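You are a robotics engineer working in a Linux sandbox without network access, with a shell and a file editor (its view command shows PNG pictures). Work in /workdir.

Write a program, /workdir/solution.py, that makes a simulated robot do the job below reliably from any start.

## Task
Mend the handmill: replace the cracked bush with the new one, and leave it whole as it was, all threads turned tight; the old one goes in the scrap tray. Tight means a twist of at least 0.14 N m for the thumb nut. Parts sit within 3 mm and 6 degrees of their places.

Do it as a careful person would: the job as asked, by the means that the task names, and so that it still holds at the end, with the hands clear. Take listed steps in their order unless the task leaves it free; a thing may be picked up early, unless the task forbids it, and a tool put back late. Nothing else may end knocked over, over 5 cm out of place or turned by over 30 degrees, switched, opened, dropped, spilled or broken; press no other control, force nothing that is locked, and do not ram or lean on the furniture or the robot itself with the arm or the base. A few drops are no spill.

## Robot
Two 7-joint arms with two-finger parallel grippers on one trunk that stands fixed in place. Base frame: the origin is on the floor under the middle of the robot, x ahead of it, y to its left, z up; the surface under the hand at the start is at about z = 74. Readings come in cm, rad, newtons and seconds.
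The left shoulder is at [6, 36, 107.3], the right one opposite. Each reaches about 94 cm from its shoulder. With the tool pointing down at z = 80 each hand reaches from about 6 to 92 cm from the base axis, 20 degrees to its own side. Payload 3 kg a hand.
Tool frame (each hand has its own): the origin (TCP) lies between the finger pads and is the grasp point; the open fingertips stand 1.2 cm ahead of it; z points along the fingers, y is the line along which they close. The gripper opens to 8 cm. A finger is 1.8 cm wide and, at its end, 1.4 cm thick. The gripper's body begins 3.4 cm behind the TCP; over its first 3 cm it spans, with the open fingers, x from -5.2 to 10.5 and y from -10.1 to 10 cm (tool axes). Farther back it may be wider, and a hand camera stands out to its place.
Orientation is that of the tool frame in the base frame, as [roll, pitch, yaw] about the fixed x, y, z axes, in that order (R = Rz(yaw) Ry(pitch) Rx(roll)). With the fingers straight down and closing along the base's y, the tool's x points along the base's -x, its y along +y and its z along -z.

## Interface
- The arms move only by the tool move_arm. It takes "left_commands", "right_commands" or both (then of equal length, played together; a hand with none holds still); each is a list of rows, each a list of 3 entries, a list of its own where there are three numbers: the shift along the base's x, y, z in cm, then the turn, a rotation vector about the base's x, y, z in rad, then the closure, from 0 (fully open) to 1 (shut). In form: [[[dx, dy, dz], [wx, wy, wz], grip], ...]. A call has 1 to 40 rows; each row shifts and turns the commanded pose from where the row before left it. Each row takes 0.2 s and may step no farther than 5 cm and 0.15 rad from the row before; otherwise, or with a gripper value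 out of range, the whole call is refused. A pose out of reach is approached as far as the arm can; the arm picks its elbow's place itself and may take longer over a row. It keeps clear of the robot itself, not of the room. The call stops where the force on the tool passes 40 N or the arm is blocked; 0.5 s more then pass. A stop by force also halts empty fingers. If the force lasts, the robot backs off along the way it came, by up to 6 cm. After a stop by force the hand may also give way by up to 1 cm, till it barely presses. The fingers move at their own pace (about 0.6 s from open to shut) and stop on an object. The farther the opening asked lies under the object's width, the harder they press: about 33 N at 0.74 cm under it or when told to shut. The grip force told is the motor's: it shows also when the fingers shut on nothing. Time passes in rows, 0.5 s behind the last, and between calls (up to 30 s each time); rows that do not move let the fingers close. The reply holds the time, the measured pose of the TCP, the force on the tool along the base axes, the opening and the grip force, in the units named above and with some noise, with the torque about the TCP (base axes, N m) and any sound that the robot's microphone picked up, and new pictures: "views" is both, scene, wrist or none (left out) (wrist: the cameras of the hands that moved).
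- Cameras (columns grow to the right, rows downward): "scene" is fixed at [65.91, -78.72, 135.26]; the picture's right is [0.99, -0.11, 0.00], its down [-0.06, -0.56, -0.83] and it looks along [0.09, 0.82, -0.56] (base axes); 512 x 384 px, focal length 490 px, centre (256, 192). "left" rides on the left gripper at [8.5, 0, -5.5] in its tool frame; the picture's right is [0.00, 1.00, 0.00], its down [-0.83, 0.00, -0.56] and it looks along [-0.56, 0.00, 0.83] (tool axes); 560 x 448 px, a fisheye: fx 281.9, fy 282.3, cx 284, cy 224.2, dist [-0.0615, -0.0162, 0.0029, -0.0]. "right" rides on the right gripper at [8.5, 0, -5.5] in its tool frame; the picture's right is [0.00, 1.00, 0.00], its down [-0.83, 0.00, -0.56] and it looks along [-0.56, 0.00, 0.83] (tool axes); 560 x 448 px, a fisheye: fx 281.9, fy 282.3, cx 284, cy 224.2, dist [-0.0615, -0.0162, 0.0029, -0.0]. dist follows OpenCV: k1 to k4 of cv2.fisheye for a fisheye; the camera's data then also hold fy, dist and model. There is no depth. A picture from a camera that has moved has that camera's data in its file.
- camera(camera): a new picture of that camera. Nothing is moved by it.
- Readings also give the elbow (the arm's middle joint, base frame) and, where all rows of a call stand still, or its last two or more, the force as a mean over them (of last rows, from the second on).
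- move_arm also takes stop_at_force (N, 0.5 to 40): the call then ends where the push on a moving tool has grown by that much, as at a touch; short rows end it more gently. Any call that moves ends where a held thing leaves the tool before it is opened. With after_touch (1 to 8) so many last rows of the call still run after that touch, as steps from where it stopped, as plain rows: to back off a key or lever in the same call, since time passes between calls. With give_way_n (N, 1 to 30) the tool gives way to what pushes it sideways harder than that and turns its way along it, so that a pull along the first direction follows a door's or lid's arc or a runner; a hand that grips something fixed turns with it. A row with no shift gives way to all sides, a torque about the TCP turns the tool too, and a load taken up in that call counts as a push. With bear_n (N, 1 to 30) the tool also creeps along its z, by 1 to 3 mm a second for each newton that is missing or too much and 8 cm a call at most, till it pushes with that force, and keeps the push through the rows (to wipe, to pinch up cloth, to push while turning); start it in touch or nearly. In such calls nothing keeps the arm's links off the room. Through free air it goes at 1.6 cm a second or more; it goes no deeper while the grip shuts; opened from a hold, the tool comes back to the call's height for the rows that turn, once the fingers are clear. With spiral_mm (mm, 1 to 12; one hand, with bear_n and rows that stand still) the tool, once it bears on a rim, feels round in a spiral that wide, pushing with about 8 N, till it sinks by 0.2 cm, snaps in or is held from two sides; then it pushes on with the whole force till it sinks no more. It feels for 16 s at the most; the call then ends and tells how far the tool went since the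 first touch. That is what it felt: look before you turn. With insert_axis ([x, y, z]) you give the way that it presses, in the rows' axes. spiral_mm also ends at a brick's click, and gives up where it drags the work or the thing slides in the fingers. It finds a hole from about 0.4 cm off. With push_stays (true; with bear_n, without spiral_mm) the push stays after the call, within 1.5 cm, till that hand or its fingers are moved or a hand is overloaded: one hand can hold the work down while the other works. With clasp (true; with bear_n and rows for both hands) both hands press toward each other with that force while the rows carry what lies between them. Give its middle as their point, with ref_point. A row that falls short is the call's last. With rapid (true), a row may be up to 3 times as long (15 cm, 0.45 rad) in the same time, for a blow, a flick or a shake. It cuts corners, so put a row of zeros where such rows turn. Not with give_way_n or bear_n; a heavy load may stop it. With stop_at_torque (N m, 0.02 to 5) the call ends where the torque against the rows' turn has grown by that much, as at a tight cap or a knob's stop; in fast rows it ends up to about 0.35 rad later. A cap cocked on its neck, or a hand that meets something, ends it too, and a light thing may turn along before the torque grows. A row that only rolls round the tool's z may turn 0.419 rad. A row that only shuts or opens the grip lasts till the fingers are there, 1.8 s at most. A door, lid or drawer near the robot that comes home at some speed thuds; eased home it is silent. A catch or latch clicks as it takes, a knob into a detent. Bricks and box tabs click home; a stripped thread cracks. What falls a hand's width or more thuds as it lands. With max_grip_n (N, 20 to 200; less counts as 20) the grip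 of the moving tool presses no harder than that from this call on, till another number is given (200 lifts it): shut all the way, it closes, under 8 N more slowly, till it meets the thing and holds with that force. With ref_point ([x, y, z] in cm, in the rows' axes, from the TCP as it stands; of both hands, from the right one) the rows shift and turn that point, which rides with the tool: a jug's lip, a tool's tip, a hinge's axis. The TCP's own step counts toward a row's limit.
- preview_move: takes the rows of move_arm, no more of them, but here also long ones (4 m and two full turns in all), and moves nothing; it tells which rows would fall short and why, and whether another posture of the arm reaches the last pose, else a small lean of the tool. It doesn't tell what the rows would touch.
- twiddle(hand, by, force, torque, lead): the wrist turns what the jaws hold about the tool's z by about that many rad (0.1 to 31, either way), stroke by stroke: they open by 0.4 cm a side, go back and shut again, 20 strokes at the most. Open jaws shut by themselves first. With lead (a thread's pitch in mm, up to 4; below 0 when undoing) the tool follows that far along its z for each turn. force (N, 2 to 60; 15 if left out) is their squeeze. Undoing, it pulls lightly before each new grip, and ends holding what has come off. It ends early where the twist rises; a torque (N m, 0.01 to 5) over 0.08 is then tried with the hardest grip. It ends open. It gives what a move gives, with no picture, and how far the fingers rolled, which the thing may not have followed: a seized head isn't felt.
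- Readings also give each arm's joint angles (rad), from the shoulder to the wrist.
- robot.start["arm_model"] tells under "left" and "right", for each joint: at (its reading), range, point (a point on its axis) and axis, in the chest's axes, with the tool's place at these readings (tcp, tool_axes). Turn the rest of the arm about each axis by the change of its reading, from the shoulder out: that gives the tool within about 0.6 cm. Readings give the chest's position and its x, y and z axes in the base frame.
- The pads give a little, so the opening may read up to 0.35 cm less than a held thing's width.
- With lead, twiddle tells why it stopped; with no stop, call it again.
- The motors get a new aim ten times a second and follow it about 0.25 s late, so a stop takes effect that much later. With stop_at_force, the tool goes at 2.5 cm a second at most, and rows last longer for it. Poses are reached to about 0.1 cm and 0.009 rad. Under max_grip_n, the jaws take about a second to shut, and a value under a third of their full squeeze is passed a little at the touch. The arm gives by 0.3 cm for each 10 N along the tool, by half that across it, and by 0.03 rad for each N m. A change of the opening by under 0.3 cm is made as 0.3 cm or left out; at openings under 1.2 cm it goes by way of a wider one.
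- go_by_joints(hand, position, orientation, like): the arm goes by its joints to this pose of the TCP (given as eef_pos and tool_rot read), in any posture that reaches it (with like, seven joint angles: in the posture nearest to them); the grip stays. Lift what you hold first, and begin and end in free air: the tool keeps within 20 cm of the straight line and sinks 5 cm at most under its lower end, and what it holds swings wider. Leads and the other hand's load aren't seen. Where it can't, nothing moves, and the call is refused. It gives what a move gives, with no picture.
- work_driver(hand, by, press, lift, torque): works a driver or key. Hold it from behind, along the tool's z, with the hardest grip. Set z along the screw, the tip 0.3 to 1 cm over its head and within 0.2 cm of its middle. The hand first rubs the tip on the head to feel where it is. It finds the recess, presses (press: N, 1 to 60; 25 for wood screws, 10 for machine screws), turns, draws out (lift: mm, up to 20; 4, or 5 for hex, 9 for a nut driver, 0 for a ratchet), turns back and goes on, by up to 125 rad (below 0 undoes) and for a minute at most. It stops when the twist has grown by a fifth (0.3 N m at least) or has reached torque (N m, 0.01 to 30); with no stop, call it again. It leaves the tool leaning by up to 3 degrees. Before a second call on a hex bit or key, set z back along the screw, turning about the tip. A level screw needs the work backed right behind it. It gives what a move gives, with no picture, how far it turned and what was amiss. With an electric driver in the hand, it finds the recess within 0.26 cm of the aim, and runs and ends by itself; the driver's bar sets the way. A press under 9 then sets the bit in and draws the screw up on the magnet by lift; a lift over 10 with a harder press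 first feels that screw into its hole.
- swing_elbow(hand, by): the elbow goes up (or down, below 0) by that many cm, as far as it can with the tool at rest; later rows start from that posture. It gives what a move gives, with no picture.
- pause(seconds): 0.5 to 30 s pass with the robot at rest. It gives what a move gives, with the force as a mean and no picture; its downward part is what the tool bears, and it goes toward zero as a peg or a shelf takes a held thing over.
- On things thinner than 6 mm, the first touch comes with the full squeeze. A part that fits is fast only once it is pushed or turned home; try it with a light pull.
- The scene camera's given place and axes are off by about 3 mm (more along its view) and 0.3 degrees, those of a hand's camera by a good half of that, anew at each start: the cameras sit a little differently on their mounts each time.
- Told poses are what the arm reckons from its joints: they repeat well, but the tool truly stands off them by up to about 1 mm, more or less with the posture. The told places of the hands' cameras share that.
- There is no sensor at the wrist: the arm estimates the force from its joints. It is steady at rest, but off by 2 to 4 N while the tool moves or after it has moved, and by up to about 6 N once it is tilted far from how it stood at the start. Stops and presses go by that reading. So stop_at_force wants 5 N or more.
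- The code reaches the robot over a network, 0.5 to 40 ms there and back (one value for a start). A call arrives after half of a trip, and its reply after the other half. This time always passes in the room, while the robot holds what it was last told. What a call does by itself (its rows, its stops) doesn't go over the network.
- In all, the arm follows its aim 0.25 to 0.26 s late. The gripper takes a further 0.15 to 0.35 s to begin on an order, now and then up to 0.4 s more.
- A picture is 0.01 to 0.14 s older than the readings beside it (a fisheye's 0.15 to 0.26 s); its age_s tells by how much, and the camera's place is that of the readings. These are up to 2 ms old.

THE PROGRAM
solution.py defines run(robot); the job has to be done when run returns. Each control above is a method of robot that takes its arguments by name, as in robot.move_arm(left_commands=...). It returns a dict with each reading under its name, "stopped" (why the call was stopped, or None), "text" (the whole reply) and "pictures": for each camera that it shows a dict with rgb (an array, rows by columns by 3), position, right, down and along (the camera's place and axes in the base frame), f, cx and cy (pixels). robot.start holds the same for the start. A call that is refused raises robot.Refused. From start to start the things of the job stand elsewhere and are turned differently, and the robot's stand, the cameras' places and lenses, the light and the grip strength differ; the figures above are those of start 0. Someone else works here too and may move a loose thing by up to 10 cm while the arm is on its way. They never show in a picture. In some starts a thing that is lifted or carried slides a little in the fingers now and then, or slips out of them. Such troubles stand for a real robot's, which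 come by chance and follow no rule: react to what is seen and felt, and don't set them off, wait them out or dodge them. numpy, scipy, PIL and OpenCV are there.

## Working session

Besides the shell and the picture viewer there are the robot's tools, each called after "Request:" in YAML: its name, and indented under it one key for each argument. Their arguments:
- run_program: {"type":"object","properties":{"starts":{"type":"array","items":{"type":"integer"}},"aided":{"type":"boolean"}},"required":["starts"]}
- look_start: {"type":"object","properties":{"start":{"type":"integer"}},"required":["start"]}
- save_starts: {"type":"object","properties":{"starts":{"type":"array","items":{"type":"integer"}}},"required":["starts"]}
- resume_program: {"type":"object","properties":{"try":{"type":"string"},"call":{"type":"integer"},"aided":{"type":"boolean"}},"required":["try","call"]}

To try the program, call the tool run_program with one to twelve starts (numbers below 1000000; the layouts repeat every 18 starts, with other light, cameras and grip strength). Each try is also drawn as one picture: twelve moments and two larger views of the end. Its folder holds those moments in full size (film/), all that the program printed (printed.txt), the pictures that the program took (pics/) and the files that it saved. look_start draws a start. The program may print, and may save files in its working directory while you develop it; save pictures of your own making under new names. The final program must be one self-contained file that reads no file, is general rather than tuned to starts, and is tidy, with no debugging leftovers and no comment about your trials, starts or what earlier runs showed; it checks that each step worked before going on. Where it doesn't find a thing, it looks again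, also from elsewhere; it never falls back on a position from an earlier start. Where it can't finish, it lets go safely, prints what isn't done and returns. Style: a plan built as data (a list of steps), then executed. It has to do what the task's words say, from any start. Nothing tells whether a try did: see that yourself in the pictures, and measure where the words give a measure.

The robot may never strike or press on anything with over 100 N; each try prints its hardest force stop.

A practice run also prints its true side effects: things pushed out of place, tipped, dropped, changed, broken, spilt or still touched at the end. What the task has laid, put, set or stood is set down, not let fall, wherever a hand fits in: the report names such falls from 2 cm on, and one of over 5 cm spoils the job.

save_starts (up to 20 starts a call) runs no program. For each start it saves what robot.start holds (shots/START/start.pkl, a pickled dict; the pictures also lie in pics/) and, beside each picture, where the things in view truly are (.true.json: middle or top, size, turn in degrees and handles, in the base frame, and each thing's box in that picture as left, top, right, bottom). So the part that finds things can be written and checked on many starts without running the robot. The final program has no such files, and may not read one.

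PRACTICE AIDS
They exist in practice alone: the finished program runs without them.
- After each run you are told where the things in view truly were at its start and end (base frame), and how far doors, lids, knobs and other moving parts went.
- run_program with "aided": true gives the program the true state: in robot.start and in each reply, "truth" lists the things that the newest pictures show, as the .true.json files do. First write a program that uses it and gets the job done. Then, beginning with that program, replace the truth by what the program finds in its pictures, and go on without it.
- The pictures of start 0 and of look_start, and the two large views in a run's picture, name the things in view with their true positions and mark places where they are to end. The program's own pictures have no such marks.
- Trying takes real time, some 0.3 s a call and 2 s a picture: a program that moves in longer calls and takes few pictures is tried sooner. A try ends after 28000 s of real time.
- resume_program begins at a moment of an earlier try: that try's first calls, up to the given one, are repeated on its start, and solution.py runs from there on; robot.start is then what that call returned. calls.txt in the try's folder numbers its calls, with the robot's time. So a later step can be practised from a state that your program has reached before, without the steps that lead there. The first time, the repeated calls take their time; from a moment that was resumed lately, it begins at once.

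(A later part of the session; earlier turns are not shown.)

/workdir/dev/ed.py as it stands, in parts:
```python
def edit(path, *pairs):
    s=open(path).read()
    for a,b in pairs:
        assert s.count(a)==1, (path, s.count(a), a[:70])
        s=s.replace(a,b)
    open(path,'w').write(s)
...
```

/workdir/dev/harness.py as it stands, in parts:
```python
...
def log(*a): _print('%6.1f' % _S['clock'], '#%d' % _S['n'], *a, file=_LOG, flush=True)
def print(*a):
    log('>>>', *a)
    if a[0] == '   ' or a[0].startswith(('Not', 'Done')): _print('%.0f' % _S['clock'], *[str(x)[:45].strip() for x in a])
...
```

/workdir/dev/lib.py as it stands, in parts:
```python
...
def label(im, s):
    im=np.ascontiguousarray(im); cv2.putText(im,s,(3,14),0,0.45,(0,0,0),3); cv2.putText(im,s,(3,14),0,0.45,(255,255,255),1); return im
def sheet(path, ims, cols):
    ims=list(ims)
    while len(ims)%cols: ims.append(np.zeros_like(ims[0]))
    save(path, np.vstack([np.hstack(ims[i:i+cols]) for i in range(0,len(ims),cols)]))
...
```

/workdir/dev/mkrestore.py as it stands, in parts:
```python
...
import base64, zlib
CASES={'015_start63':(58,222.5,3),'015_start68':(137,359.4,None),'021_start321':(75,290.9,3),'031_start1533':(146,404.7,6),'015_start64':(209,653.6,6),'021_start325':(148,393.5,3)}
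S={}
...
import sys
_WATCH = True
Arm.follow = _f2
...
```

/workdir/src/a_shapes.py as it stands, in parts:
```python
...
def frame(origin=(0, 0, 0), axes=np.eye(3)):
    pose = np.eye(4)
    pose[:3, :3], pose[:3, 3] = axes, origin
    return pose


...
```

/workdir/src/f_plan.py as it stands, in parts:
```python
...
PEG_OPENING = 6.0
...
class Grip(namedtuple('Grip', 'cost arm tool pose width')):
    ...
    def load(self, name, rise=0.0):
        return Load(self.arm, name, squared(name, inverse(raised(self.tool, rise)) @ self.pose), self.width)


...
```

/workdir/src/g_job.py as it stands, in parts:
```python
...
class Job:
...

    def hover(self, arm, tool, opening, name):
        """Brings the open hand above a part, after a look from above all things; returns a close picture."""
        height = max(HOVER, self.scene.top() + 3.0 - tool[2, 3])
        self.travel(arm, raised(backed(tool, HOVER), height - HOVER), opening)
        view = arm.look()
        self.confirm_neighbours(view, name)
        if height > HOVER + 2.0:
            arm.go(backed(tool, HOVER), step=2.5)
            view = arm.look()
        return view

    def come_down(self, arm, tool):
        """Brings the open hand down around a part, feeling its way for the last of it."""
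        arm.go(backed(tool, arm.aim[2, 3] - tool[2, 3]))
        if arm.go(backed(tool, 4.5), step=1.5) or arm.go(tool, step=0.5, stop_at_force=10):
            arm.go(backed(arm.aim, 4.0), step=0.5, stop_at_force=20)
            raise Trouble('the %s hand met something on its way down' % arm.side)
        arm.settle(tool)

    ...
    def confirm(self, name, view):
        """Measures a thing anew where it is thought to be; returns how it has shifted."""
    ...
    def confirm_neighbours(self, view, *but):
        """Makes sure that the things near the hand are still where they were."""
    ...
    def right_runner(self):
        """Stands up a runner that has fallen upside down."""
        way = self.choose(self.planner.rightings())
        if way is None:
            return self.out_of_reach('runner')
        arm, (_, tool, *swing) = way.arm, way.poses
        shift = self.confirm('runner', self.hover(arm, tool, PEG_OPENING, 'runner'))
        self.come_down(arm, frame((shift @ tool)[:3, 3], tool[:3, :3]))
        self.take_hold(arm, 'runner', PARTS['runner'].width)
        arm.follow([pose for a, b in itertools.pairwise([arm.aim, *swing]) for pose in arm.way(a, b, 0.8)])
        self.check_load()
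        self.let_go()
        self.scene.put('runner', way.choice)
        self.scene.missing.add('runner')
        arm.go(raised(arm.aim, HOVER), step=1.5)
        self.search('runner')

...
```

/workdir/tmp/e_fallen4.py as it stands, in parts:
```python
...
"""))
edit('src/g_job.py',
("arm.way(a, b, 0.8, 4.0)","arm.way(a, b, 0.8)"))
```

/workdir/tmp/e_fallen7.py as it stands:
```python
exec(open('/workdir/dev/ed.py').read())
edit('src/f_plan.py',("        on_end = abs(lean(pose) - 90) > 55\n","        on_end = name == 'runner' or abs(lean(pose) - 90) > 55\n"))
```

```bash
cd /workdir && cat > tmp/sheet38.py <<'EOF'
exec(open('/workdir/dev/lib.py').read())
ims=[]
for s in range(540,552):
    d='runs/038_start%d'%s; R=pickle.load(open(d+'/rec.pkl','rb'))['rec']
    n0=int(open(d+'/log.txt').read().split(' INJECTED')[0].split('#')[-1])
    t=[e['truth']['runner stone'] for e in R if e['n']>n0 and 'runner stone' in e['truth']][0]
    print(s,n0,t['centre'],'tilt',t['tilt'],'yaw',t['yaw'],t['handles'])
    if s in (540,542,543,548,550,545):
        p=sorted(glob.glob(d+'/film/*.png'))[-1]; ims.append(label(cv2.imread(p)[:,:,::-1],str(s)))
sheet('tmp/slips.png',ims,3)
EOF
python3 tmp/sheet38.py; for s in 540 542 543 548 550; do echo == $s; sed -n '/INJECTED/,$p' runs/038_start$s/log.txt | grep -E "identify|measure runner|choose|credible|preview" | head -5 | cut -c1-190; done
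```

```text
540 64 [83.0, -36.6, 76.4] tilt 140 yaw -104.0 [[83.0, -41.5, 76.6]]
541 61 [61.6, -25.7, 76.2] tilt 142 yaw -172.0 [[56.7, -26.0, 76.7]]
542 61 [88.8, -32.3, 79.5] tilt 90 yaw -154.0 [[89.1, -35.1, 75.4]]
543 60 [69.4, 8.7, 79.5] tilt 90 yaw -140.0 [[67.0, 10.0, 75.4]]
544 68 [53.3, 7.2, 76.2] tilt 142 yaw 112.0 [[51.1, 11.6, 76.7]]
545 62 [64.3, -9.3, 81.5] tilt 33 yaw 42.0 [[67.5, -8.0, 85.0]]
546 61 [62.6, 9.5, 81.6] tilt 43 yaw 135.0 [[59.3, 13.0, 80.7]]
547 60 [76.8, -6.0, 84.5] tilt 0 yaw 28.0 [[80.5, -4.0, 87.0]]
548 82 [63.1, -33.2, 76.2] tilt 142 yaw -87.0 [[62.9, -38.1, 76.7]]
549 60 [55.7, 6.3, 76.2] tilt 142 yaw 61.0 [[58.5, 10.4, 76.7]]
550 69 [75.4, -23.1, 76.2] tilt 142 yaw -24.0 [[80.0, -24.7, 76.7]]
551 60 [75.0, -4.2, 84.4] tilt 1 yaw 73.0 [[76.2, -0.1, 87.0]]
== 540
 257.7 #73 identify runner at [ 81.5 -35.   78.8] q0.84 est [ 82.97 -36.58  76.39] lean 139.5 yaw -63 | err [-0.03  0.02 -0.01] tilt 140 yaw -104.0 (6.0s)
 257.7 #73 choose None 
 290.6 #81 identify runner at [ 81.5 -34.5  78.8] q0.83 est [ 82.94 -36.59  76.43] lean 139.4 yaw -63 | err [-0.06  0.01  0.03] tilt 140 yaw -104.0 (7.9s)
 290.6 #81 choose None 
 325.2 #89 identify runner at [ 81.5 -35.   78.8] q0.83 est [ 82.95 -36.59  76.45] lean 139.3 yaw -63 | err [-0.05  0.01  0.05] tilt 140 yaw -104.0 (6.4s)
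== 542
 259.7 #70 identify runner at [ 87.  -35.5  78.8] q0.23 est [ 88.15 -31.99  76.43] lean 141.8 yaw -80 | err [-0.65  0.31 -3.07] tilt 90 yaw -154.0 (5.9s)
 277.0 #74 identify runner at [ 78.  -25.   78.8] q0.32 est [ 73.37 -21.75  76.06] lean 142.8 yaw -35 | err [-15.43  10.55  -3.44] tilt 90 yaw -154.0 (20.1s)
 277.0 #74 identify runner at [ 89.5 -30.   78.8] q0.33 est [ 89.04 -30.91  76.47] lean 139.7 yaw -40 | err [ 0.24  1.39 -3.03] tilt 90 yaw -154.0 (5.5s)
 316.5 #78 identify runner at [ 94.  -25.5  78.8] q0.20 est [ 92.   -30.85  79.48] lean 2.3 yaw 174 | err [ 3.2   1.45 -0.02] tilt 90 yaw -154.0 (8.3s)
 316.5 #78 identify runner at [ 79.  -23.5  78.8] q0.37 est [ 75.84 -20.51  81.68] lean 38.5 yaw -15 | err [-12.96  11.79   2.18] tilt 90 yaw -154.0 (15.1s)
== 543
 253.8 #69 identify runner at [71.5  8.5 78.8] q0.33 est [73.95  5.22 76.35] lean 142.7 yaw -16 | err [ 4.55 -3.48 -3.15] tilt 90 yaw -140.0 (5.7s)
 271.3 #73 identify runner at [75.   3.  78.8] q0.39 est [78.53 -3.   76.11] lean 144.7 yaw 121 | err [  9.13 -11.7   -3.39] tilt 90 yaw -140.0 (20.1s)
 271.3 #73 identify runner at [68.5  6.5 78.8] q0.29 est [75.1   9.8  76.14] lean 140.4 yaw -161 | err [ 5.7   1.1  -3.36] tilt 90 yaw -140.0 (6.5s)
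 311.6 #77 identify runner at [100.   -3.5  78.8] q0.35 est [106.02  -1.83  79.46] lean 6.7 yaw -24 | err [ 36.62 -10.53  -0.04] tilt 90 yaw -140.0 (7.7s)
 336.2 #81 identify runner at [74.01 -1.54 79.7 ] q0.34 est [76.47 -5.73 84.8 ] lean 13.9 yaw 143 | err [  7.07 -14.43   5.3 ] tilt 90 yaw -140.0 (20.7s)
== 548
 336.3 #91 identify runner at [ 62.5 -29.   78.8] q0.74 est [ 63.12 -33.04  76.13] lean 141.8 yaw -103 | err [ 0.02  0.16 -0.07] tilt 142 yaw -87.0 (6.6s)
 336.3 #92 choose ('right', '[ 62.02 -37.92  76.57] yaw 77 slant 30 camdown cost 0') 
 352.1 #97 measure runner q0.39 est [ 63.88 -33.27  76.07] lean 142.1 yaw -103 | err [ 0.78 -0.07 -0.13] tilt 142 yaw -87.0 
 380.3 #106 identify runner at [ 62.5 -29.   78.8] q0.73 est [ 63.06 -33.04  76.16] lean 141.6 yaw -103 | err [-0.04  0.16 -0.04] tilt 142 yaw -87.0 (5.4s)
 380.3 #107 choose ('right', '[ 61.91 -37.9   76.61] yaw 77 slant 30 camdown cost 0') 
== 550
 298.6 #78 identify runner at [ 72.5 -22.5  78.8] q0.85 est [ 75.45 -23.06  76.13] lean 141.4 yaw -8 | err [ 0.05  0.04 -0.07] tilt 142 yaw -24.0 (9.2s)
 298.6 #78 choose None 
 337.7 #86 identify runner at [ 72.5 -22.5  78.8] q0.86 est [ 75.43 -23.05  76.13] lean 141.5 yaw -8 | err [ 0.03  0.05 -0.07] tilt 142 yaw -24.0 (5.6s)
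 337.7 #86 choose None 
 372.9 #94 identify runner at [ 72.5 -23.   78.8] q0.84 est [ 75.44 -23.05  76.15] lean 141.4 yaw -8 | err [ 0.04  0.05 -0.05] tilt 142 yaw -24.0 (6.2s)
```

View /workdir/tmp/slips.png

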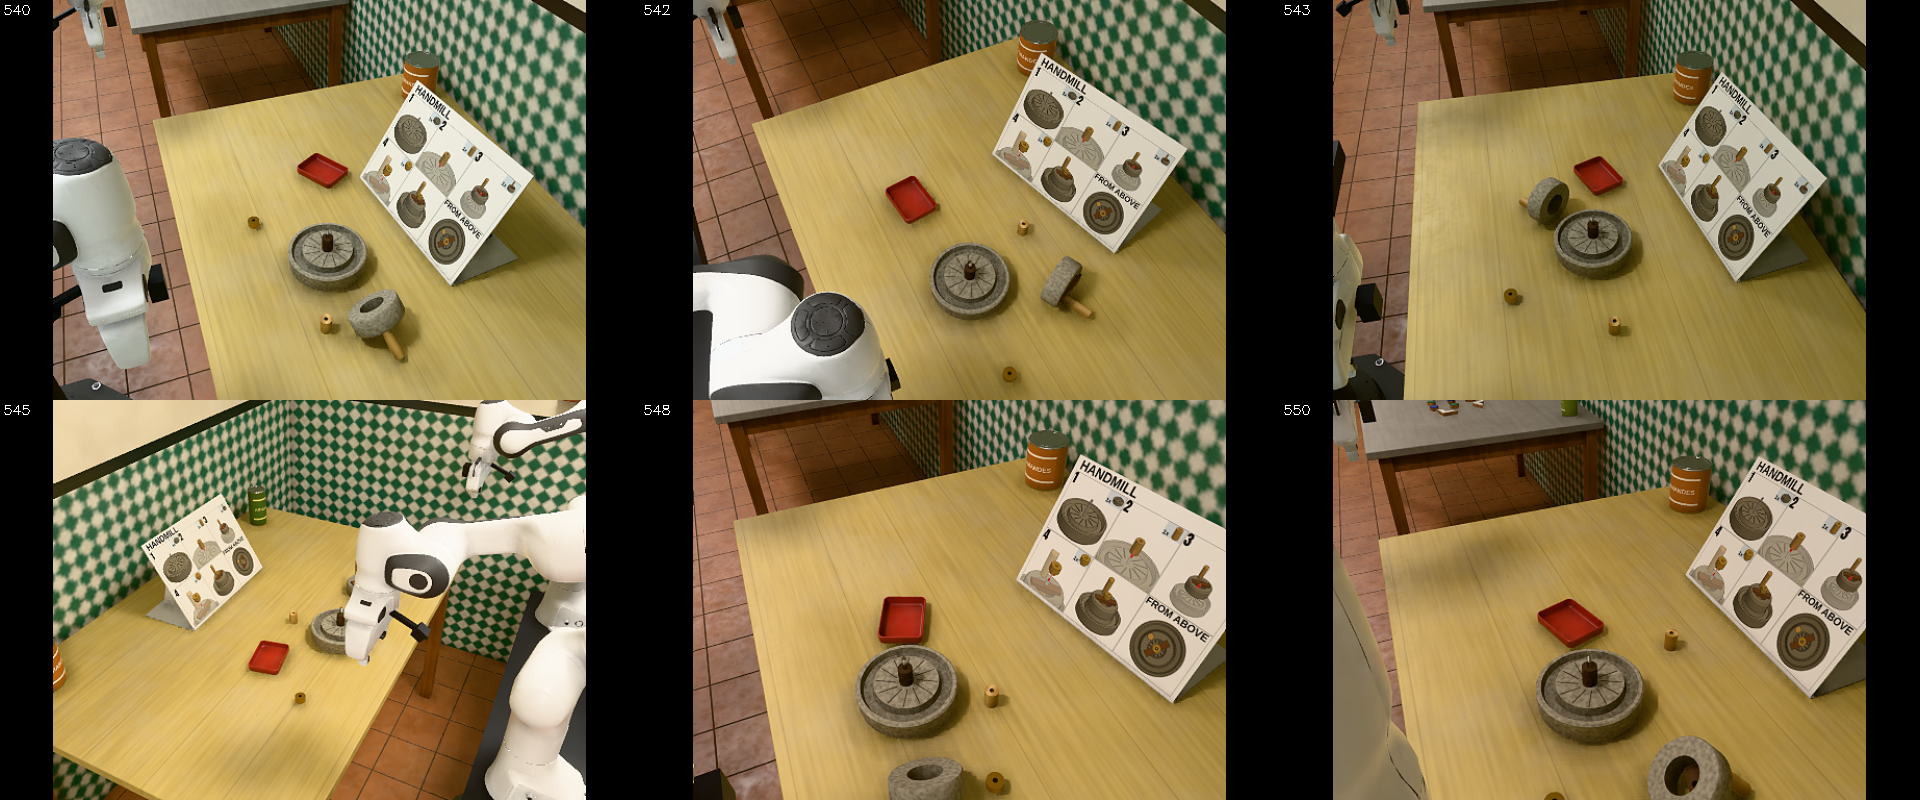

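```bash
cd /workdir && cat > tmp/e_fallen8.py <<'EOF'
exec(open('/workdir/dev/ed.py').read())
edit('src/g_job.py',
("""    def hover(self, arm, tool, opening, name):
        \"\"\"Brings the open hand above a part, after a look from above all things; returns a close picture.\"\"\"""",
"""    def hover(self, arm, tool, opening, *but):
        \"\"\"Brings the open hand above a part, after a look at the things around; returns a close picture.\"\"\""""),
("        self.confirm_neighbours(view, name)\n","        self.confirm_neighbours(view, *but)\n"),
("""        shift = self.confirm('runner', self.hover(arm, tool, PEG_OPENING, 'runner'))
        self.come_down(arm, frame((shift @ tool)[:3, 3], tool[:3, :3]))
""","""        self.hover(arm, tool, PEG_OPENING)
        self.come_down(arm, tool)
"""))
EOF
python3 tmp/e_fallen8.py; sed -i "s/'021_start325':(148,393.5,3)/'021_start325':(148,393.5,3),'038_start548':(82,314.0,3)/" dev/mkrestore.py; python3 dev/mkrestore.py | tail -1 && sed -i 's/^_WATCH = True/_WATCH = False/' tmp/restore.py && ./build.sh dev tmp/restore.py; sed -n '81,83p' runs/038_start548/calls.txt; for s in 541 544 545 546 549; do echo == $s; sed -n '/INJECTED/,$p' runs/038_start$s/log.txt | grep -E "identify|>>>|mv [lr] (2[5-9]|3[0-9]|40) .*gap [012]\." | cut -c1-150 | head -12; done
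```

```text
038_start548 3 60.53752567874011 {'left': array([0., 0., 0., 0., 0., 0.]), 'right': array([ 0.05, -0.07, -0.3 ,  0.04,  0.03,  0.03])}
1994 solution.py
81 312.7 s move_arm
82 313.8 s move_arm
83 316.4 s move_arm
== 541
 234.1 #61 >>>     the runner slipped out of the fingers
 260.8 #70 identify runner at [ 63.5 -25.5  78.8] q0.81 est [ 61.5  -25.67  76.14] lean 140.9 yaw 172 | err [-0.1   0.03 -0.06] tilt 142 yaw -172.0 (8
 293.3 #83      mv r 30  [66.14, -26.37, 83.74] F [2.7, -0.3, 0.1] Tz 0.05 gap 2.05  
 327.8 #94 identify runner at [ 61.  -25.   78.8] q0.84 est [ 61.43 -25.07  79.38] lean 0.3 yaw -17 | err [ 0.03  0.03 -0.02] tilt 0 yaw -17.0 (1.6s)
 357.7 #111 >>> take the hands away
 362.2 #113 >>> Done: the handmill is mended.
== 544
 256.5 #68 >>>     the runner slipped out of the fingers
 284.6 #77 identify runner at [54.   4.  78.8] q0.81 est [53.43  7.27 76.09] lean 141.5 yaw 127 | err [ 0.13  0.07 -0.11] tilt 142 yaw 112.0 (8.0s)
 322.3 #89      mv r 30  [56.31, 3.46, 83.56] F [0.6, -2.2, -0.2] Tz 0.2 gap 2.04  
 354.7 #101 identify runner at [52.5  7.5 78.8] q0.79 est [52.72  7.21 79.33] lean 0.4 yaw -45 | err [ 0.02  0.01 -0.07] tilt 0 yaw -45.0 
 391.6 #120 >>> take the hands away
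 397.5 #122 >>> Done: the handmill is mended.
== 545
 239.7 #62 >>>     the runner slipped out of the fingers
 265.1 #71 identify runner at [ 65.  -10.   78.8] q0.33 est [64.29 -8.87 79.49] lean 2.1 yaw 52 | err [-0.01  0.43 -2.01] tilt 33 yaw 42.0 (7.9s)
 285.2 #75 identify runner at [72.5 12.  78.8] q0.36 est [66.23  8.18 81.17] lean 25.7 yaw 82 | err [ 1.93 17.48 -0.33] tilt 33 yaw 42.0 (16.7s)
 315.0 #79 identify runner at [72.  12.5 78.8] q0.38 est [69.53  8.23 81.29] lean 37.0 yaw -139 | err [ 5.23 17.53 -0.21] tilt 33 yaw 42.0 (15.2s)
 344.6 #83 identify runner at [62.5 -8.  78.8] q0.48 est [63.72 -5.48 75.89] lean 145.2 yaw 99 | err [-0.58  3.82 -5.61] tilt 33 yaw 42.0 (21.5s)
 378.4 #87 identify runner at [64.03 -7.37 78.64] q0.39 est [63.74 -5.23 76.05] lean 146.4 yaw 100 | err [-0.56  4.07 -5.45] tilt 33 yaw 42.0 (13.7s)
 420.5 #98 identify runner at [ 65.  -10.   78.8] q0.33 est [64.12 -5.49 76.09] lean 142.9 yaw 85 | err [-0.18  3.81 -5.41] tilt 33 yaw 42.0 (8.2s)
 440.7 #102 identify runner at [70.  -3.5 78.8] q0.33 est [66.06  1.31 76.05] lean 144.0 yaw -62 | err [ 1.76 10.61 -5.45] tilt 33 yaw 42.0 (23.0s)
 440.7 #102 identify runner at [ 65.  -10.5  78.8] q0.33 est [64.17 -9.84 79.45] lean 5.4 yaw 49 | err [-0.13 -0.54 -2.05] tilt 33 yaw 42.0 (7.7s)
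 517.3 #118 identify runner at [ 73.5 -10.   78.8] q0.24 est [69.61 -5.3  79.49] lean 2.1 yaw 149 | err [ 5.31  4.   -2.01] tilt 33 yaw 42.0 (9.5s)
 517.3 #118 identify runner at [ 64.  -10.   78.8] q0.51 est [63.74 -5.5  75.83] lean 145.5 yaw 98 | err [-0.56  3.8  -5.67] tilt 33 yaw 42.0 (10.1s)
 550.7 #122 identify runner at [64.02 -7.38 78.59] q0.78 est [64.31 -9.2  81.44] lean 33.0 yaw 41 | err [ 0.01  0.1  -0.06] tilt 33 yaw 42.0 (16.8s)
== 546
 231.8 #61 >>>     the runner slipped out of the fingers
 257.8 #70 identify runner at [64.5  8.5 78.8] q0.82 est [62.58  9.45 81.65] lean 42.9 yaw 134 | err [-0.02 -0.05  0.05] tilt 43 yaw 135.0 (15.3s)
 303.8 #87 >>> take the hands away
 310.3 #89 >>> Done: the handmill is mended.
== 549
 228.2 #60 >>>     the runner slipped out of the fingers
 251.7 #69 identify runner at [53.   5.5 78.8] q0.80 est [55.76  6.35 76.13] lean 141.4 yaw 45 | err [ 0.06  0.05 -0.07] tilt 142 yaw 61.0 (9.5s)
 288.6 #81      mv l 31  [52.41, 2.99, 83.57] F [-3.6, -1.1, -0.6] Tz 0.14 gap 2.09  
 334.3 #95 identify runner at [56.5  6.  78.8] q0.86 est [56.59  6.23 79.39] lean 0.8 yaw -143 | err [-0.01  0.03 -0.01] tilt 0 yaw -143.0 (1.4s)
 370.0 #113 >>> take the hands away
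 375.5 #115 >>> Done: the handmill is mended.
```

Request:
resume_program:
  try: "038_start548"
  call: 82
  aided: true

```text
start 548: the program ran to its end; ended at 429 s after 52 calls; force stops 0; side effects: none; picture: runs/039_start548/film.png
truly, at the start (base frame, cm): bed stone middle [67.0, -11.8, 79.6], turned -90.0 degrees; new bush middle [80.4, -18.6, 75.8], turned -111.0 degrees; runner stone middle [67.0, -11.8, 84.5], turned 60.0 degrees; thumb nut middle [67.0, -11.8, 84.9], turned -90.0 degrees; cracked bush middle [67.0, -11.8, 80.8], turned -90.0 degrees; scrap tray top [72.2, 6.5, 74.4], turned -114.0 degrees; scrap tray middle [72.2, 6.5, 75.1], turned -114.0 degrees
truly, at the end (base frame, cm): bed stone middle [67.0, -11.8, 79.6], turned -90.0 degrees; new bush middle [80.4, -18.6, 75.8], turned -111.0 degrees; runner stone middle [64.2, -49.2, 79.4], turned 77.0 degrees; thumb nut middle [73.9, -33.2, 75.0], turned 88.0 degrees; cracked bush middle [67.0, -11.8, 80.8], turned -90.0 degrees; scrap tray top [72.2, 6.5, 74.4], turned -114.0 degrees
425 Done
```

```bash
cd /workdir && ls src && wc -l src/*.py && grep -n "fallen_runner" -n src/*.py
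```

```text
a_shapes.py
b_view.py
c_find.py
d_arm.py
e_scene.py
f_plan.py
g_job.py
  239 src/a_shapes.py
  146 src/b_view.py
  131 src/c_find.py
  198 src/d_arm.py
  256 src/e_scene.py
  280 src/f_plan.py
  637 src/g_job.py
 1887 total
src/e_scene.py:180:                return max((pose, share), self.fallen_runner(place, views), key=lambda found: found[1])
src/e_scene.py:183:    def fallen_runner(self, place, views):
```

```bash
cd /workdir && cat src/e_scene.py
```

```text
# ---------------------------------------------------------------- what is known of the table

FAIR_FIT, GOOD_FIT, SURE_FIT = 0.45, 0.5, 0.65
NO_SHIFT = np.zeros((1, 3))
CLUTTER_HEIGHT = 28.0
LANE = 18.0
CAMERA = np.array([8.5, 0.0, -5.5])
MOUNT_DOUBT = [0.15, 0.15, 0.25, 0.15, 0.15, 0.15]


def resting(shape, axes, place):
    """The pose of a shape that rests with these axes on a level surface, its middle over the place."""
    pose = frame(place - axes @ shape.middle, axes)
    return raised(pose, place[2] - shape.lowest(pose))


def settled(name, pose):
    """The pose that a part comes to rest in when it is let go on a level surface."""
    shape, axis = SHAPES[name], pose[:3, 2]
    slant = min(PARTS[name].rests, key=lambda rest: abs(rest - lean(pose)))
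    axes = turn_onto(axis, yawed(heading(axis)) @ turn([0, slant, 0]) @ UP) @ pose[:3, :3]
    return resting(shape, axes, np.array([*apply(pose, shape.middle)[:2], shape.lowest(pose)]))


def flipped(bush):
    """The same bush with its other end taken for its top."""
    return bush @ frame(BUSH.height * UP, turn([180, 0, 0]))


class Scene:
    """The table, and where the things on it were last seen. A part in a hand has no pose here."""

    def __init__(self):
        self.poses, self.missing, self.runner_yaw = {}, set(), None
        self.room = np.zeros(CELLS.shape[:2])
        self.fence = np.zeros((0, 3))

    def forget(self):
        self.poses, self.missing, self.runner_yaw = {}, set(), None

    def things(self, *but):
        return [Thing(SHAPES[name], pose) for name, pose in self.poses.items()
                if name not in but and name not in self.missing]

    def cloud(self, *but):
        return np.vstack([np.zeros((0, 3))] + [apply(pose, shape.skin) for shape, pose in self.things(*but)])

    def top(self):
        """The height that nothing of the job stands out above."""
        return max(self.cloud()[:, 2].max(initial=TABLE), self.floor())

    def floor(self):
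        """How low a hand may go: not among the things while a tall one is missing."""
        return TABLE + (PLATEAU + RUNNER.height + 2.0 if self.missing & {'bed', 'runner'} else 0.0)

    def on_axis(self, height, yaw=0.0):
        return frame(self.poses['bed'][:3, 3] + height * UP, yawed(yaw))

    def in_tray(self, points, margin):
        if 'tray' not in self.poses or 'tray' in self.missing:
            return np.zeros(np.shape(points)[:-1], bool)
        inside = np.abs(apply(inverse(self.poses['tray']), points)[..., :2]) < TRAY_BULK.solids[0].half[:2] - margin
        return inside.all(axis=-1)

    def place_of(self, name):
        """Where a part is: on the spindle, elsewhere on the mill, in the tray or on the table."""
        pose = self.poses[name]
        middle = apply(pose, SHAPES[name].middle)
        off_axis = level_distance(middle, self.poses['bed'][:3, 3])
        if off_axis < 0.6 and lean(pose) < 10:
            return 'spindle'
        if SHAPES[name].lowest(pose) > TABLE + 2.5 or off_axis < 9:
            return 'mill'
        return 'tray' if self.in_tray(middle, 0.5) else 'table'

    def stack(self):
        return [name for name in PARTS if name in self.poses and self.place_of(name) == 'spindle']

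    def ground(self, points):
        """The height above the table of what a small part would lie on at these places."""
        height = TRAY_FLOOR * self.in_tray(points, 0.0)
        off_axis = level_distance(points, self.poses['bed'][:3, 3])
        height = np.select([off_axis < 5.9, off_axis < 9.0], [PLATEAU, 4.2], height)
        if 'runner' in self.poses and 'runner' not in self.missing:
            runner = self.poses['runner'][:3, 3]
            height = np.where(level_distance(points, runner) < 5.4, runner[2] - TABLE + 4.2, height)
        return height

    def put(self, name, pose):
        """Notes a pose; what sits on the bed's spindle goes along with it."""
        if name == 'bed' and name in self.poses:
            for part in self.stack():
                self.poses[part] = pose @ inverse(self.poses['bed']) @ self.poses[part]
        self.poses[name] = pose
        self.missing.discard(name)

    def chart_table(self, views):
        charts = [Chart(view, 0.0, self.things()) for view in views]
        table = table_top(charts)
        taken = clutter(charts, table) if self.poses else np.zeros(table.shape, bool)
        self.room = distances(taken | ~table)
        border = CELLS[taken & (distances(~taken) < 0.8)][::3]
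        self.fence = np.vstack([border + height * UP for height in np.arange(0, CLUTTER_HEIGHT, 2.0)])

    def find_bed(self, views):
        places = dark_rounds([Chart(view, 4.5) for view in views], self.room > 6)
        if not places:
            return None
        return best_fit(BED, [frame(places[0])], views, grid(5, 0.3), [0.5, 0.5, 0, 0, 0, 0], (), reaches=(3, 2))[0]

    def fit_bed_and_mount(self, views):
        """Fits the bed and the mount that these views share; returns whether they show the bed.

        Each view alone sees the bed shifted by the mount's error, which gives the first guess of both.
        """
        mount, before, pose, others = views[0].mount, views[0].mount.copy(), self.poses['bed'], self.things('bed')
        shifts = np.vstack([grid(2.5, 0.25) + height * UP for height in np.arange(-0.9, 1.0, 0.3)])
        alone = [best_fit(BED, [pose], [view], shifts, [0.4, 0.4, 0.4, 0, 0, 0], others)[0] - pose for view in views]
        slopes = np.vstack([np.hstack([np.eye(3)[:, :2], -view.pose[:3, :3]]) for view in views])
        x, y, *error = np.linalg.lstsq(slopes, np.concatenate([shift[:3, 3] for shift in alone]), rcond=0.1)[0]
        mount[:3] += error
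        pose, share = fit(BED, frame([x, y, 0]) @ pose, views, [0.4, 0.4, 0, 0, 0, 0], others, MOUNT_DOUBT)
        if share > GOOD_FIT:
            self.put('bed', pose)
        else:
            mount[:] = before
        return share > GOOD_FIT

    def find_tray(self, views):
        patches = [red_patch(Chart(view, 1.5), self.room > 2) for view in views]
        patches = [patch for patch in patches if patch is not None]
        if not patches:
            return None
        pose, share = best_fit(TRAY, patches, views, grid(1.5, 0.3), [1, 1, 0, 0, 0, 8], self.things('tray'))
        return pose if share > 0.4 else None

    def turn_runner(self, pose, views, doubt):
        """The runner's pose from that of its round stone: finds which way its peg points."""
        guesses = [pose @ frame(axes=yawed(yaw)) for yaw in range(0, 360, 6)]
        return best_fit(RUNNER, guesses, views, NO_SHIFT, doubt, self.things('runner'), keep=4)

    def spots(self, views, name, near):
        """Places that show wood or brass where none is known to be; the plainest and nearest first."""
        height = self.ground(CELLS) + 1.5 if name != 'runner' else np.maximum(self.ground(CELLS), 4.8)
        in_tray = self.in_tray(CELLS, 1.3) & (name != 'runner')
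        coloured = [Thing({RUNNER: RUNNER_WOOD, TRAY: TRAY_BULK}.get(shape, shape), pose)
                    for shape, pose in self.things(name) if shape is not BED]
        total, count = 0.0, 0
        for view in views:
            chart = Chart(view, height, self.things(name))
            behind = view.on_level(view.project(chart.points), TABLE).reshape(-1, 3)
            plain = distances(~view.shows(behind, coloured).reshape(in_tray.shape)) > 1.0
            usable = chart.open & (plain | in_tray) & (self.room[cell_of(behind)].reshape(plain.shape) > 2)
            total, count = total + ndimage.maximum_filter(warm_spots(chart, usable, in_tray), 3), count + usable
        merit = ndimage.gaussian_filter(total / np.maximum(count, 1), 1.0)
        merit *= np.minimum(self.room / 8, 1) / (1 + (level_distance(CELLS, near) / 45) ** 2)
        return [CELLS[cell] + height[cell] * UP for cell in peaks(merit, 0.02, 6, 8)]

    def identify(self, name, place, views):
        """How a part lies that the views show near the place: its pose and the share of its edges met."""
        part, others = PARTS[name], self.things(name)
        shape, reach, step = (RUNNER_STONE, 6.0, 0.35) if name == 'runner' else (part.shape, 1.8, 0.18)
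        off_axis = level_distance(place, self.poses['bed'][:3, 3])
        floors = {float(self.ground(place + shift)) for shift in grid(reach, reach)}
        floors |= {floor + 0.6 for floor in floors if floor > 1 and name != 'runner'}
        guesses = [resting(shape, yawed(yaw) @ turn([0, slant, 0]), np.array([*place[:2], TABLE + floor]))
                   for floor in floors for slant in part.rests + part.leans * (max(floors) > 1)
                   for yaw in (range(0, 360, 30 if name == 'runner' else 15) if slant % 180 else [0])]
        if off_axis < 4 + reach:
            guesses.append(self.on_axis(part.seat))
        doubt = [0.3, 0.3, 0.3, 10, 10, 0]
        pose, share = best_fit(shape, guesses, views, grid(reach, step), doubt, others, keep=8, reaches=(6, 4, 3, 2, 2))
        if shape is BUSH and lean(pose) > 90:
            pose = flipped(pose)
        if name == 'runner':
            pose, share = self.turn_runner(pose, views, [0.3, 0.3, 0.3, 6, 6, 4])
            if share < SURE_FIT:
                return max((pose, share), self.fallen_runner(place, views), key=lambda found: found[1])
        return pose, share

    def fallen_runner(self, place, views):
        """Fits a runner that lies upside down on its rim and peg, with some of its wood near the place."""
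        foot = np.array([*place[:2], TABLE - 0.2])
        guesses = [resting(RUNNER, yawed(yaw) @ turn([0, -FALLEN_LEAN, 0]), foot + 3.5 * towards(yaw))
                   for yaw in range(0, 360, 20)]
        pose, share = best_fit(RUNNER, guesses, views, grid(6.0, 0.35), [0.3, 0.3, 0.3, 6, 6, 6],
                               self.things('runner'), keep=5, reaches=(6, 4, 3, 2, 2))
        return pose @ frame(axes=yawed(heading(pose[2, :3]))), share

    def levelled(self, name, pose):
        """The pose set upright on what it stands on, where it nearly is so."""
        foot = pose[:3, 3]
        on_axis = level_distance(foot, self.poses['bed'][:3, 3]) < 0.6
        height = TABLE + (PARTS[name].seat if on_axis else self.ground(foot) * (name != 'runner'))
        if lean(pose) < 6 and abs(foot[2] - height) < 0.3:
            return frame([*foot[:2], height], turn_onto(pose[:3, 2], UP) @ pose[:3, :3])
        return pose

    def measure(self, name, view, others=()):
        """The pose of a thing that is about where it was, and the share of its edges met."""
        pose = self.poses[name]
        slant = 0 if lean(pose) < 0.5 else 4
        doubt = [0.3, 0.3, 0.2 * bool(slant), slant, slant, 4 * (name in ('runner', 'tray'))]
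        others = [*self.things(name), *others]
        pose, share = best_fit(SHAPES[name], [pose], [view], grid(1.0, 0.125), doubt, others)
        return pose, float(shows_tray(view, pose, others)) if name == 'tray' else share

    def is_credible(self, name, pose, views):
        """Whether the part is well seen, lies inside no other thing, and has its own colour."""
        middle, others = apply(pose, SHAPES[name].middle), self.things(name)
        if sum(len(outline(SHAPES[name], pose, view, others)[0]) for view in views) < 40:
            return False
        if level_distance(middle, self.poses['bed'][:3, 3]) > 2 and any(
                shape.distance(apply(inverse(at), [middle]))[0] < 0.3 for shape, at in others):
            return False
        if name == 'runner':
            return True
        points = [points[view.shows(points, others)] for view in views for points in [middle + grid(0.9, 0.3)]]
        found = np.vstack([tones_at(view, shown) for view, shown in zip(views, points)])
        bright, red, _ = np.median(found, axis=0) if len(found) else np.zeros(3)
        return red > 0.06 and (name == 'thumb nut' or (bright - 4 * red < -1.55) == (name == 'cracked bush'))

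    def hindrance(self, name, places):
        """How far a runner at these places would stand in the way to a part; a far reach lays the arm low."""
        part = self.poses[name][:3, 3]
        shoulder = SHOULDERS['left' if part[1] > 0 else 'right']
        lane = np.linspace(0, np.clip(2 * (level_distance(shoulder, part) - 68), 0, 40), 12)
        apart = [level_distance(places, part + back * towards(heading(shoulder - part))) for back in lane]
        return np.maximum(LANE - np.min(apart, axis=0), 0)

    def free_spots(self, name, start, shoulders):
        """Places on the bare table to set a part down at: (cost, place), the best first."""
        places = CELLS[::4, ::4].reshape(-1, 3)
        room, radius = self.room[cell_of(places)], SHAPES[name].solids[0].half[0]
        cost = 0.5 * level_distance(places, start) + 1.5 * np.maximum(20 - room, 0) + 999 * (room < 9)
        for other, pose in self.poses.items():
            if other == name or (other in PARTS and self.place_of(other) != 'table'):
                continue
            reach = radius + SHAPES[other].solids[0].half[0] + 10 * (other in self.missing)
            rim = level_distance(places, pose[:3, 3]) - reach
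            cost += 1.5 * np.maximum(12 - rim, 0) + 999 * (rim < 4)
            if name == 'runner' and other in PARTS:
                cost += 3 * self.hindrance(other, places)
            if level_distance(start, pose[:3, 3]) > reach + 3:
                passing = np.min([level_distance(start + share * (places - start), pose[:3, 3])
                                  for share in np.linspace(0, 1, 12)], axis=0)
                cost += 3 * np.clip(reach + 3 - passing, 0, 5)
        for shoulder in shoulders:
            cost += 1.5 * np.maximum(np.abs(level_distance(places, shoulder) - 60) - 12, 0)
        chosen = []
        for i in np.argsort(cost)[:150]:
            if cost[i] < 999 and all(level_distance(places[i], place) > 5 for _, place in chosen):
                chosen.append((cost[i], places[i]))
        return chosen[:8]
```

```bash
cd /workdir && cat src/g_job.py | sed -n 1,330p
```

```text
# ---------------------------------------------------------------- the work

STATIONS = [(56, 22, 111, 0), (70, 12, 106, -25), (52, 8, 104, 30)]
PROBES = sorted(grid(0.46, 0.15), key=lambda shift: math.hypot(shift[0], 1.3 * shift[1]))
TIGHT = 0.14
TRIES = 8


class Job:
    def __init__(self, robot):
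        self.arms = [Arm(robot, 'left'), Arm(robot, 'right')]
        self.scene = Scene()
        self.planner = Planner(self.scene, self.arms)
        self.load = None
        self.astray, self.unmoved, self.detour = set(), set(), []

    # moving

    def make_way(self, arm):
        """Takes the other hand out of this one's way, and eases this arm if it is wound up."""
        for other in self.arms:
            if other is not arm and not other.is_home:
                self.go_home(other)
        if arm.winding > 1.3 and not self.load:
            self.go_home(arm)

    def go_home(self, arm):
        try:
            self.fly(arm, arm.home, None)
        except Trouble:
            arm.go(raised(arm.aim, max(self.scene.top() + 12.0 - arm.aim[2, 3], 0.0)))
            if arm.pose[2, 3] > self.scene.top() + 8.0:
                arm.unwind()
            if not arm.is_home:
                raise
        if arm.winding > 0.55:
            arm.unwind()

    def choose(self, ways):
        """The first way whose poses its arm says it can go through, or None."""
        for way in itertools.islice(ways, 30):
            self.make_way(way.arm)
            if way.arm.previews_well(way.poses):
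                return way
        return None

    def travel(self, arm, goal, opening=None):
        """Takes a hand to a pose through free air."""
        self.make_way(arm)
        self.fly(arm, goal, opening)

    def fly(self, arm, goal, opening):
        load = self.load if self.load and self.load.arm is arm else None
        stopped = arm.follow(self.planner.route(arm, goal, load))
        self.check_load()
        if stopped:
            raise Trouble('the %s hand was stopped on its way: %s' % (arm.side, stopped))
        if opening is not None and opening != arm.opening:
            arm.set_fingers(opening)

    def hover(self, arm, tool, opening, *but):
        """Brings the open hand above a part, after a look at the things around; returns a close picture."""
        height = max(HOVER, self.scene.top() + 3.0 - tool[2, 3])
        self.travel(arm, raised(backed(tool, HOVER), height - HOVER), opening)
        view = arm.look()
        self.confirm_neighbours(view, *but)
        if height > HOVER + 2.0:
            arm.go(backed(tool, HOVER), step=2.5)
            view = arm.look()
        return view

    def come_down(self, arm, tool):
        """Brings the open hand down around a part, feeling its way for the last of it."""
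        arm.go(backed(tool, arm.aim[2, 3] - tool[2, 3]))
        if arm.go(backed(tool, 4.5), step=1.5) or arm.go(tool, step=0.5, stop_at_force=10):
            arm.go(backed(arm.aim, 4.0), step=0.5, stop_at_force=20)
            raise Trouble('the %s hand met something on its way down' % arm.side)
        arm.settle(tool)

    # looking

    def overview(self, station):
        views = []
        for arm in self.arms:
            x, y, z, yaw = station
            self.travel(arm, frame([x, y * arm.sign, z], down(yaw * arm.sign)), opening=8.0)
            views.append(arm.look())
        return views

    def look_at(self, point, arms, count, unlike=()):
        """Up to so many pictures of a point from different sides."""
        views = []
        while len(views) < count:
            taken = [*unlike, *views]
            option = self.planner.lookout(point, arms, taken) or self.planner.lookout(point, arms, taken, apart=18.0)
            if option is None:
                break
            self.travel(*option, opening=8.0)
            views.append(option[0].look())
        return views

    def study(self, point, unlike=()):
        """Two close pictures of a point. They agree only once the mounts of their cameras are measured."""
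        views = self.look_at(point, self.arms, 2, unlike)
        for arm in self.arms:
            if not arm.calibrated and any(view.mount is arm.mount for view in views):
                self.measure_bed(arm)
        return views

    def cargo(self):
        return [Thing(SHAPES[self.load.name], self.load.arm.pose @ self.load.pose)] if self.load else []

    def lose(self, name):
        self.scene.missing.add(name)
        raise Trouble('the %s is not where it was' % name)

    def confirm(self, name, view):
        """Measures a thing anew where it is thought to be; returns how it has shifted."""
        before = self.scene.poses[name]
        pose, share = self.scene.measure(name, view, self.cargo())
        if share > GOOD_FIT:
            self.scene.put(name, pose)
        elif name not in self.unmoved:
            self.lose(name)
        return self.scene.poses[name] @ inverse(before)

    def confirm_neighbours(self, view, *but):
        """Makes sure that the things near the hand are still where they were."""
        scene = self.scene
        for name, pose in scene.poses.items():
            if name in (*but, *scene.missing, *self.unmoved) or (name in PARTS and scene.place_of(name) != 'table'):
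                continue
            shown = len(outline(SHAPES[name], pose, view, [*scene.things(name), *self.cargo()])[0])
            if (level_distance(pose[:3, 3], view.hand.pose[:3, 3]) < 24 and shown > 0.6 * len(SHAPES[name].fixed_edges)
                    and scene.measure(name, view, self.cargo())[1] < 0.25):
                self.lose(name)

    def inspect(self, name, place):
        """Looks closely at a place; yields the share and the pose of what may be the part there.

        A sighting that doesn't satisfy is looked at from further sides; if they agree, their shares add up.
        """
        scene = self.scene
        views = self.study(place)
        if not views:
            return
        spots = scene.spots(views, name, place)
        nearest = next((spot for spot in spots if level_distance(spot, place) < 5), place)
        for spot in [nearest] + [spot for spot in spots[:1] if 5 < level_distance(spot, place) < 16]:
            pose, share = scene.identify(name, spot, views)
            if share < FAIR_FIT or not scene.is_credible(name, pose, views):
                continue
            yield share, pose
            middle = apply(pose, SHAPES[name].middle)
            if further := self.study(middle, unlike=views):
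                again, more = scene.identify(name, middle, further)
                if more > FAIR_FIT and np.linalg.norm(apply(again, SHAPES[name].middle) - middle) < 0.6:
                    yield share + more, again if more > share else pose

    def sightings(self, name, near, views):
        """Inspects what the views show close by, then the place itself, then the table farther and farther."""
        tried = []
        for station, reach in zip([None, *STATIONS], (32, 45, 60, 90)):
            views = self.overview(station) if station else views
            places = [place for place in (self.scene.spots(views, name, near) if views else [])
                      if level_distance(place, near) < reach
                      and min(level_distance(place, arm.shoulder) for arm in self.arms) < 98
                      and all(level_distance(place, other) > 2 for other in tried)][:3]
            tried += places
            for place in places + [near + 1.5 * UP] * (station is None):
                yield from self.inspect(name, place)

    def find_part(self, name, near, views):
        """Finds a part: the first thing that surely is it, or else the likeliest."""
        best = (GOOD_FIT, None)
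        for sighting in self.sightings(name, near, views):
            best = max(best, sighting, key=lambda found: found[0])
            if best[0] > SURE_FIT:
                break
        if best[1] is None:
            raise Trouble('the %s is nowhere to be seen' % name)
        self.scene.put(name, self.scene.levelled(name, best[1]))

    def search(self, name):
        """Looks for a thing around the place it was last seen at, then all over the table."""
        last = np.array([*self.scene.poses[name][:2, 3], TABLE])
        last = last + self.scene.ground(last) * UP
        views = self.look_at(last + 10 * UP, self.arms, 2)
        if name in PARTS:
            return self.find_part(name, last, views)
        find = self.find_mill if name == 'bed' else self.find_tray
        if not (views and find(views)) and not any(find(self.overview(station)) for station in STATIONS):
            raise Trouble('the %s is nowhere to be seen' % name)

    def find_tray(self, views):
        pose = self.scene.find_tray(views)
        if pose is not None:
            self.scene.put('tray', pose)
        return pose is not None

    def find_mill(self, views):
        """Finds the bed in the views and measures it from close by, with the runner if that is on it."""
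        scene = self.scene
        pose = scene.find_bed(views)
        if pose is None:
            return False
        scene.put('bed', pose)
        scene.missing.add('bed')
        close = self.measure_bed(min(self.arms, key=lambda arm: level_distance(arm.shoulder, pose[:3, 3])))
        if close and 'runner' in scene.stack():
            runner, share = scene.turn_runner(scene.on_axis(PLATEAU), close, [0, 0, 0, 0, 0, 4])
            if share > GOOD_FIT:
                scene.put('runner', runner)
                scene.runner_yaw = heading(runner[:3, 0])
        return bool(close)

    def measure_bed(self, arm):
        """Measures the bed from three sides, and with it how the hand's camera sits on its mount.

        Returns the pictures, or None if they don't show the bed.
        """
        views = self.look_at(self.scene.on_axis(12.5)[:3, 3], [arm], 3)
        if not (views and self.scene.fit_bed_and_mount(views)):
            return None
        arm.distrust = 0.0
        return views

    def calibrate(self, arm):
        if not self.measure_bed(arm):
            arm.distrust *= 4
            self.lose('bed')

    # holding

    def check_load(self):
        """Raises if the part that was held has left the fingers."""
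        load = self.load
        if load and load.arm.gap < 1.3:
            self.load = None
            self.scene.poses[load.name] = load.arm.pose @ load.pose
            self.scene.missing.add(load.name)
            self.astray.add(load.name)
            raise Trouble('the %s slipped out of the fingers' % load.name)

    def measure_load(self):
        """Measures how the part sits in the fingers, where it may have slid; returns the picture."""
        arm, name = self.load.arm, self.load.name
        view = arm.look()
        self.check_load()
        pose, doubt = arm.pose @ self.load.pose, [0.3, 0.3, 0.3, 3, 3, 3 * (name == 'runner')]
        across = unit(np.cross(arm.pose[:3, 1], UP))
        slides = np.array([z * UP + x * across for z in np.arange(-3.0, 0.61, 0.12)
                           for x in np.arange(-0.48, 0.49, 0.12)])
        best, share = best_fit(SHAPES[name], [pose], [view], slides, doubt, self.scene.things())
        if share < 0.7:
            pitched = [arm.pose @ frame(axes=turn([0, pitch, 0])) @ self.load.pose for pitch in range(-30, 31, 6)]
            other = best_fit(SHAPES[name], pitched, [view], slides, doubt, self.scene.things())
            best, share = other if other[1] > share + 0.05 else (best, share)
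        if share > 0.45:
            self.load = self.load._replace(pose=inverse(arm.pose) @ best)
        return view

    def take_hold(self, arm, name, width):
        """Shuts the fingers on a part, which centres it between them."""
        arm.set_fingers(0.0)
        if abs(arm.gap - width) > 0.75:
            arm.set_fingers(width + FINGER_PLAY)
            self.lose(name)
        self.unmoved.discard(name)
        pose = squared(name, inverse(arm.pose) @ self.scene.poses.pop(name))
        self.load = Load(arm, name, pose, max(width, arm.gap))

    def pick(self, name, grip):
        scene, arm = self.scene, grip.arm
        scene.put(name, grip.pose)
        place = scene.place_of(name)
        view = self.hover(arm, grip.tool, grip.width + FINGER_PLAY, 'bed' if place == 'spindle' else name)
        shift = self.confirm('bed', view) if place == 'spindle' else self.confirm(name, view)
        if place == 'spindle' and name == 'runner':
            shift = self.confirm(name, view) @ shift
        self.come_down(arm, shift @ grip.tool)
        self.take_hold(arm, name, grip.width)
        if place in ('spindle', 'mill'):
            rise = SPINDLE_TIP + 0.5 - PARTS[name].seat - PARTS[name].mouth if place == 'spindle' else 2.5
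            stuck = arm.feel(rise, force=25, step=0.5)
            self.check_load()
            if stuck:
                self.let_go()
                scene.missing.add(name)
                raise Trouble('the %s is caught on the mill' % name)

    def let_go(self):
        """Opens the fingers where the part is."""
        arm, name, pose, width = self.load
        self.scene.put(name, arm.pose @ pose)
        arm.set_fingers(min(width + FINGER_PLAY, 8.0))
        self.load = None

    def load_above(self, target):
        """How far the held part's lowest point is above where it is in the target pose."""
        shape = SHAPES[self.load.name]
        return shape.lowest(self.load.arm.pose @ self.load.pose) - shape.lowest(target)

    def lower(self, target):
        """Lowers the held part until it rests where it is meant to."""
        arm, tool = self.load.arm, target @ inverse(self.load.pose)
        arm.go(raised(tool, arm.aim[2, 3] - tool[2, 3]), step=1.0)
        for _ in range(4):
            above = self.load_above(target)
            touched = above > 1.7 and arm.feel(1.5 - above, step=0.5) or arm.feel(-min(above, 1.5) - 1.0)
            self.check_load()
            if touched and self.load_above(target) > 0.3:
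                self.measure_load()
            if touched and self.load_above(target) < 0.6:
                return
        raise Trouble('the %s does not come to rest' % self.load.name)

    def slip_over_spindle(self, target):
        """Lowers the held part onto the spindle; where it lands on the tip, tries again a little aside."""
        arm, part = self.load.arm, PARTS[self.load.name]
        start, mouth = SPINDLE_TIP + 0.5 - part.mouth - part.seat, part.mouth * UP
        for probe in PROBES:
            tool = target @ inverse(self.load.pose)
            if not arm.reaches(raised(tool, start), TIGHT_SLACK):
                tool = frame(apply(target, mouth) - apply(arm.aim @ self.load.pose, mouth)) @ arm.aim
            tool = raised(frame(yawed(heading(tool[:3, 1]) - 90) @ probe) @ tool, start)
            arm.go(raised(tool, max(arm.aim[2, 3] - tool[2, 3], 0)), step=1.0)
            arm.go(tool, step=0.5, stop_at_force=7)
```

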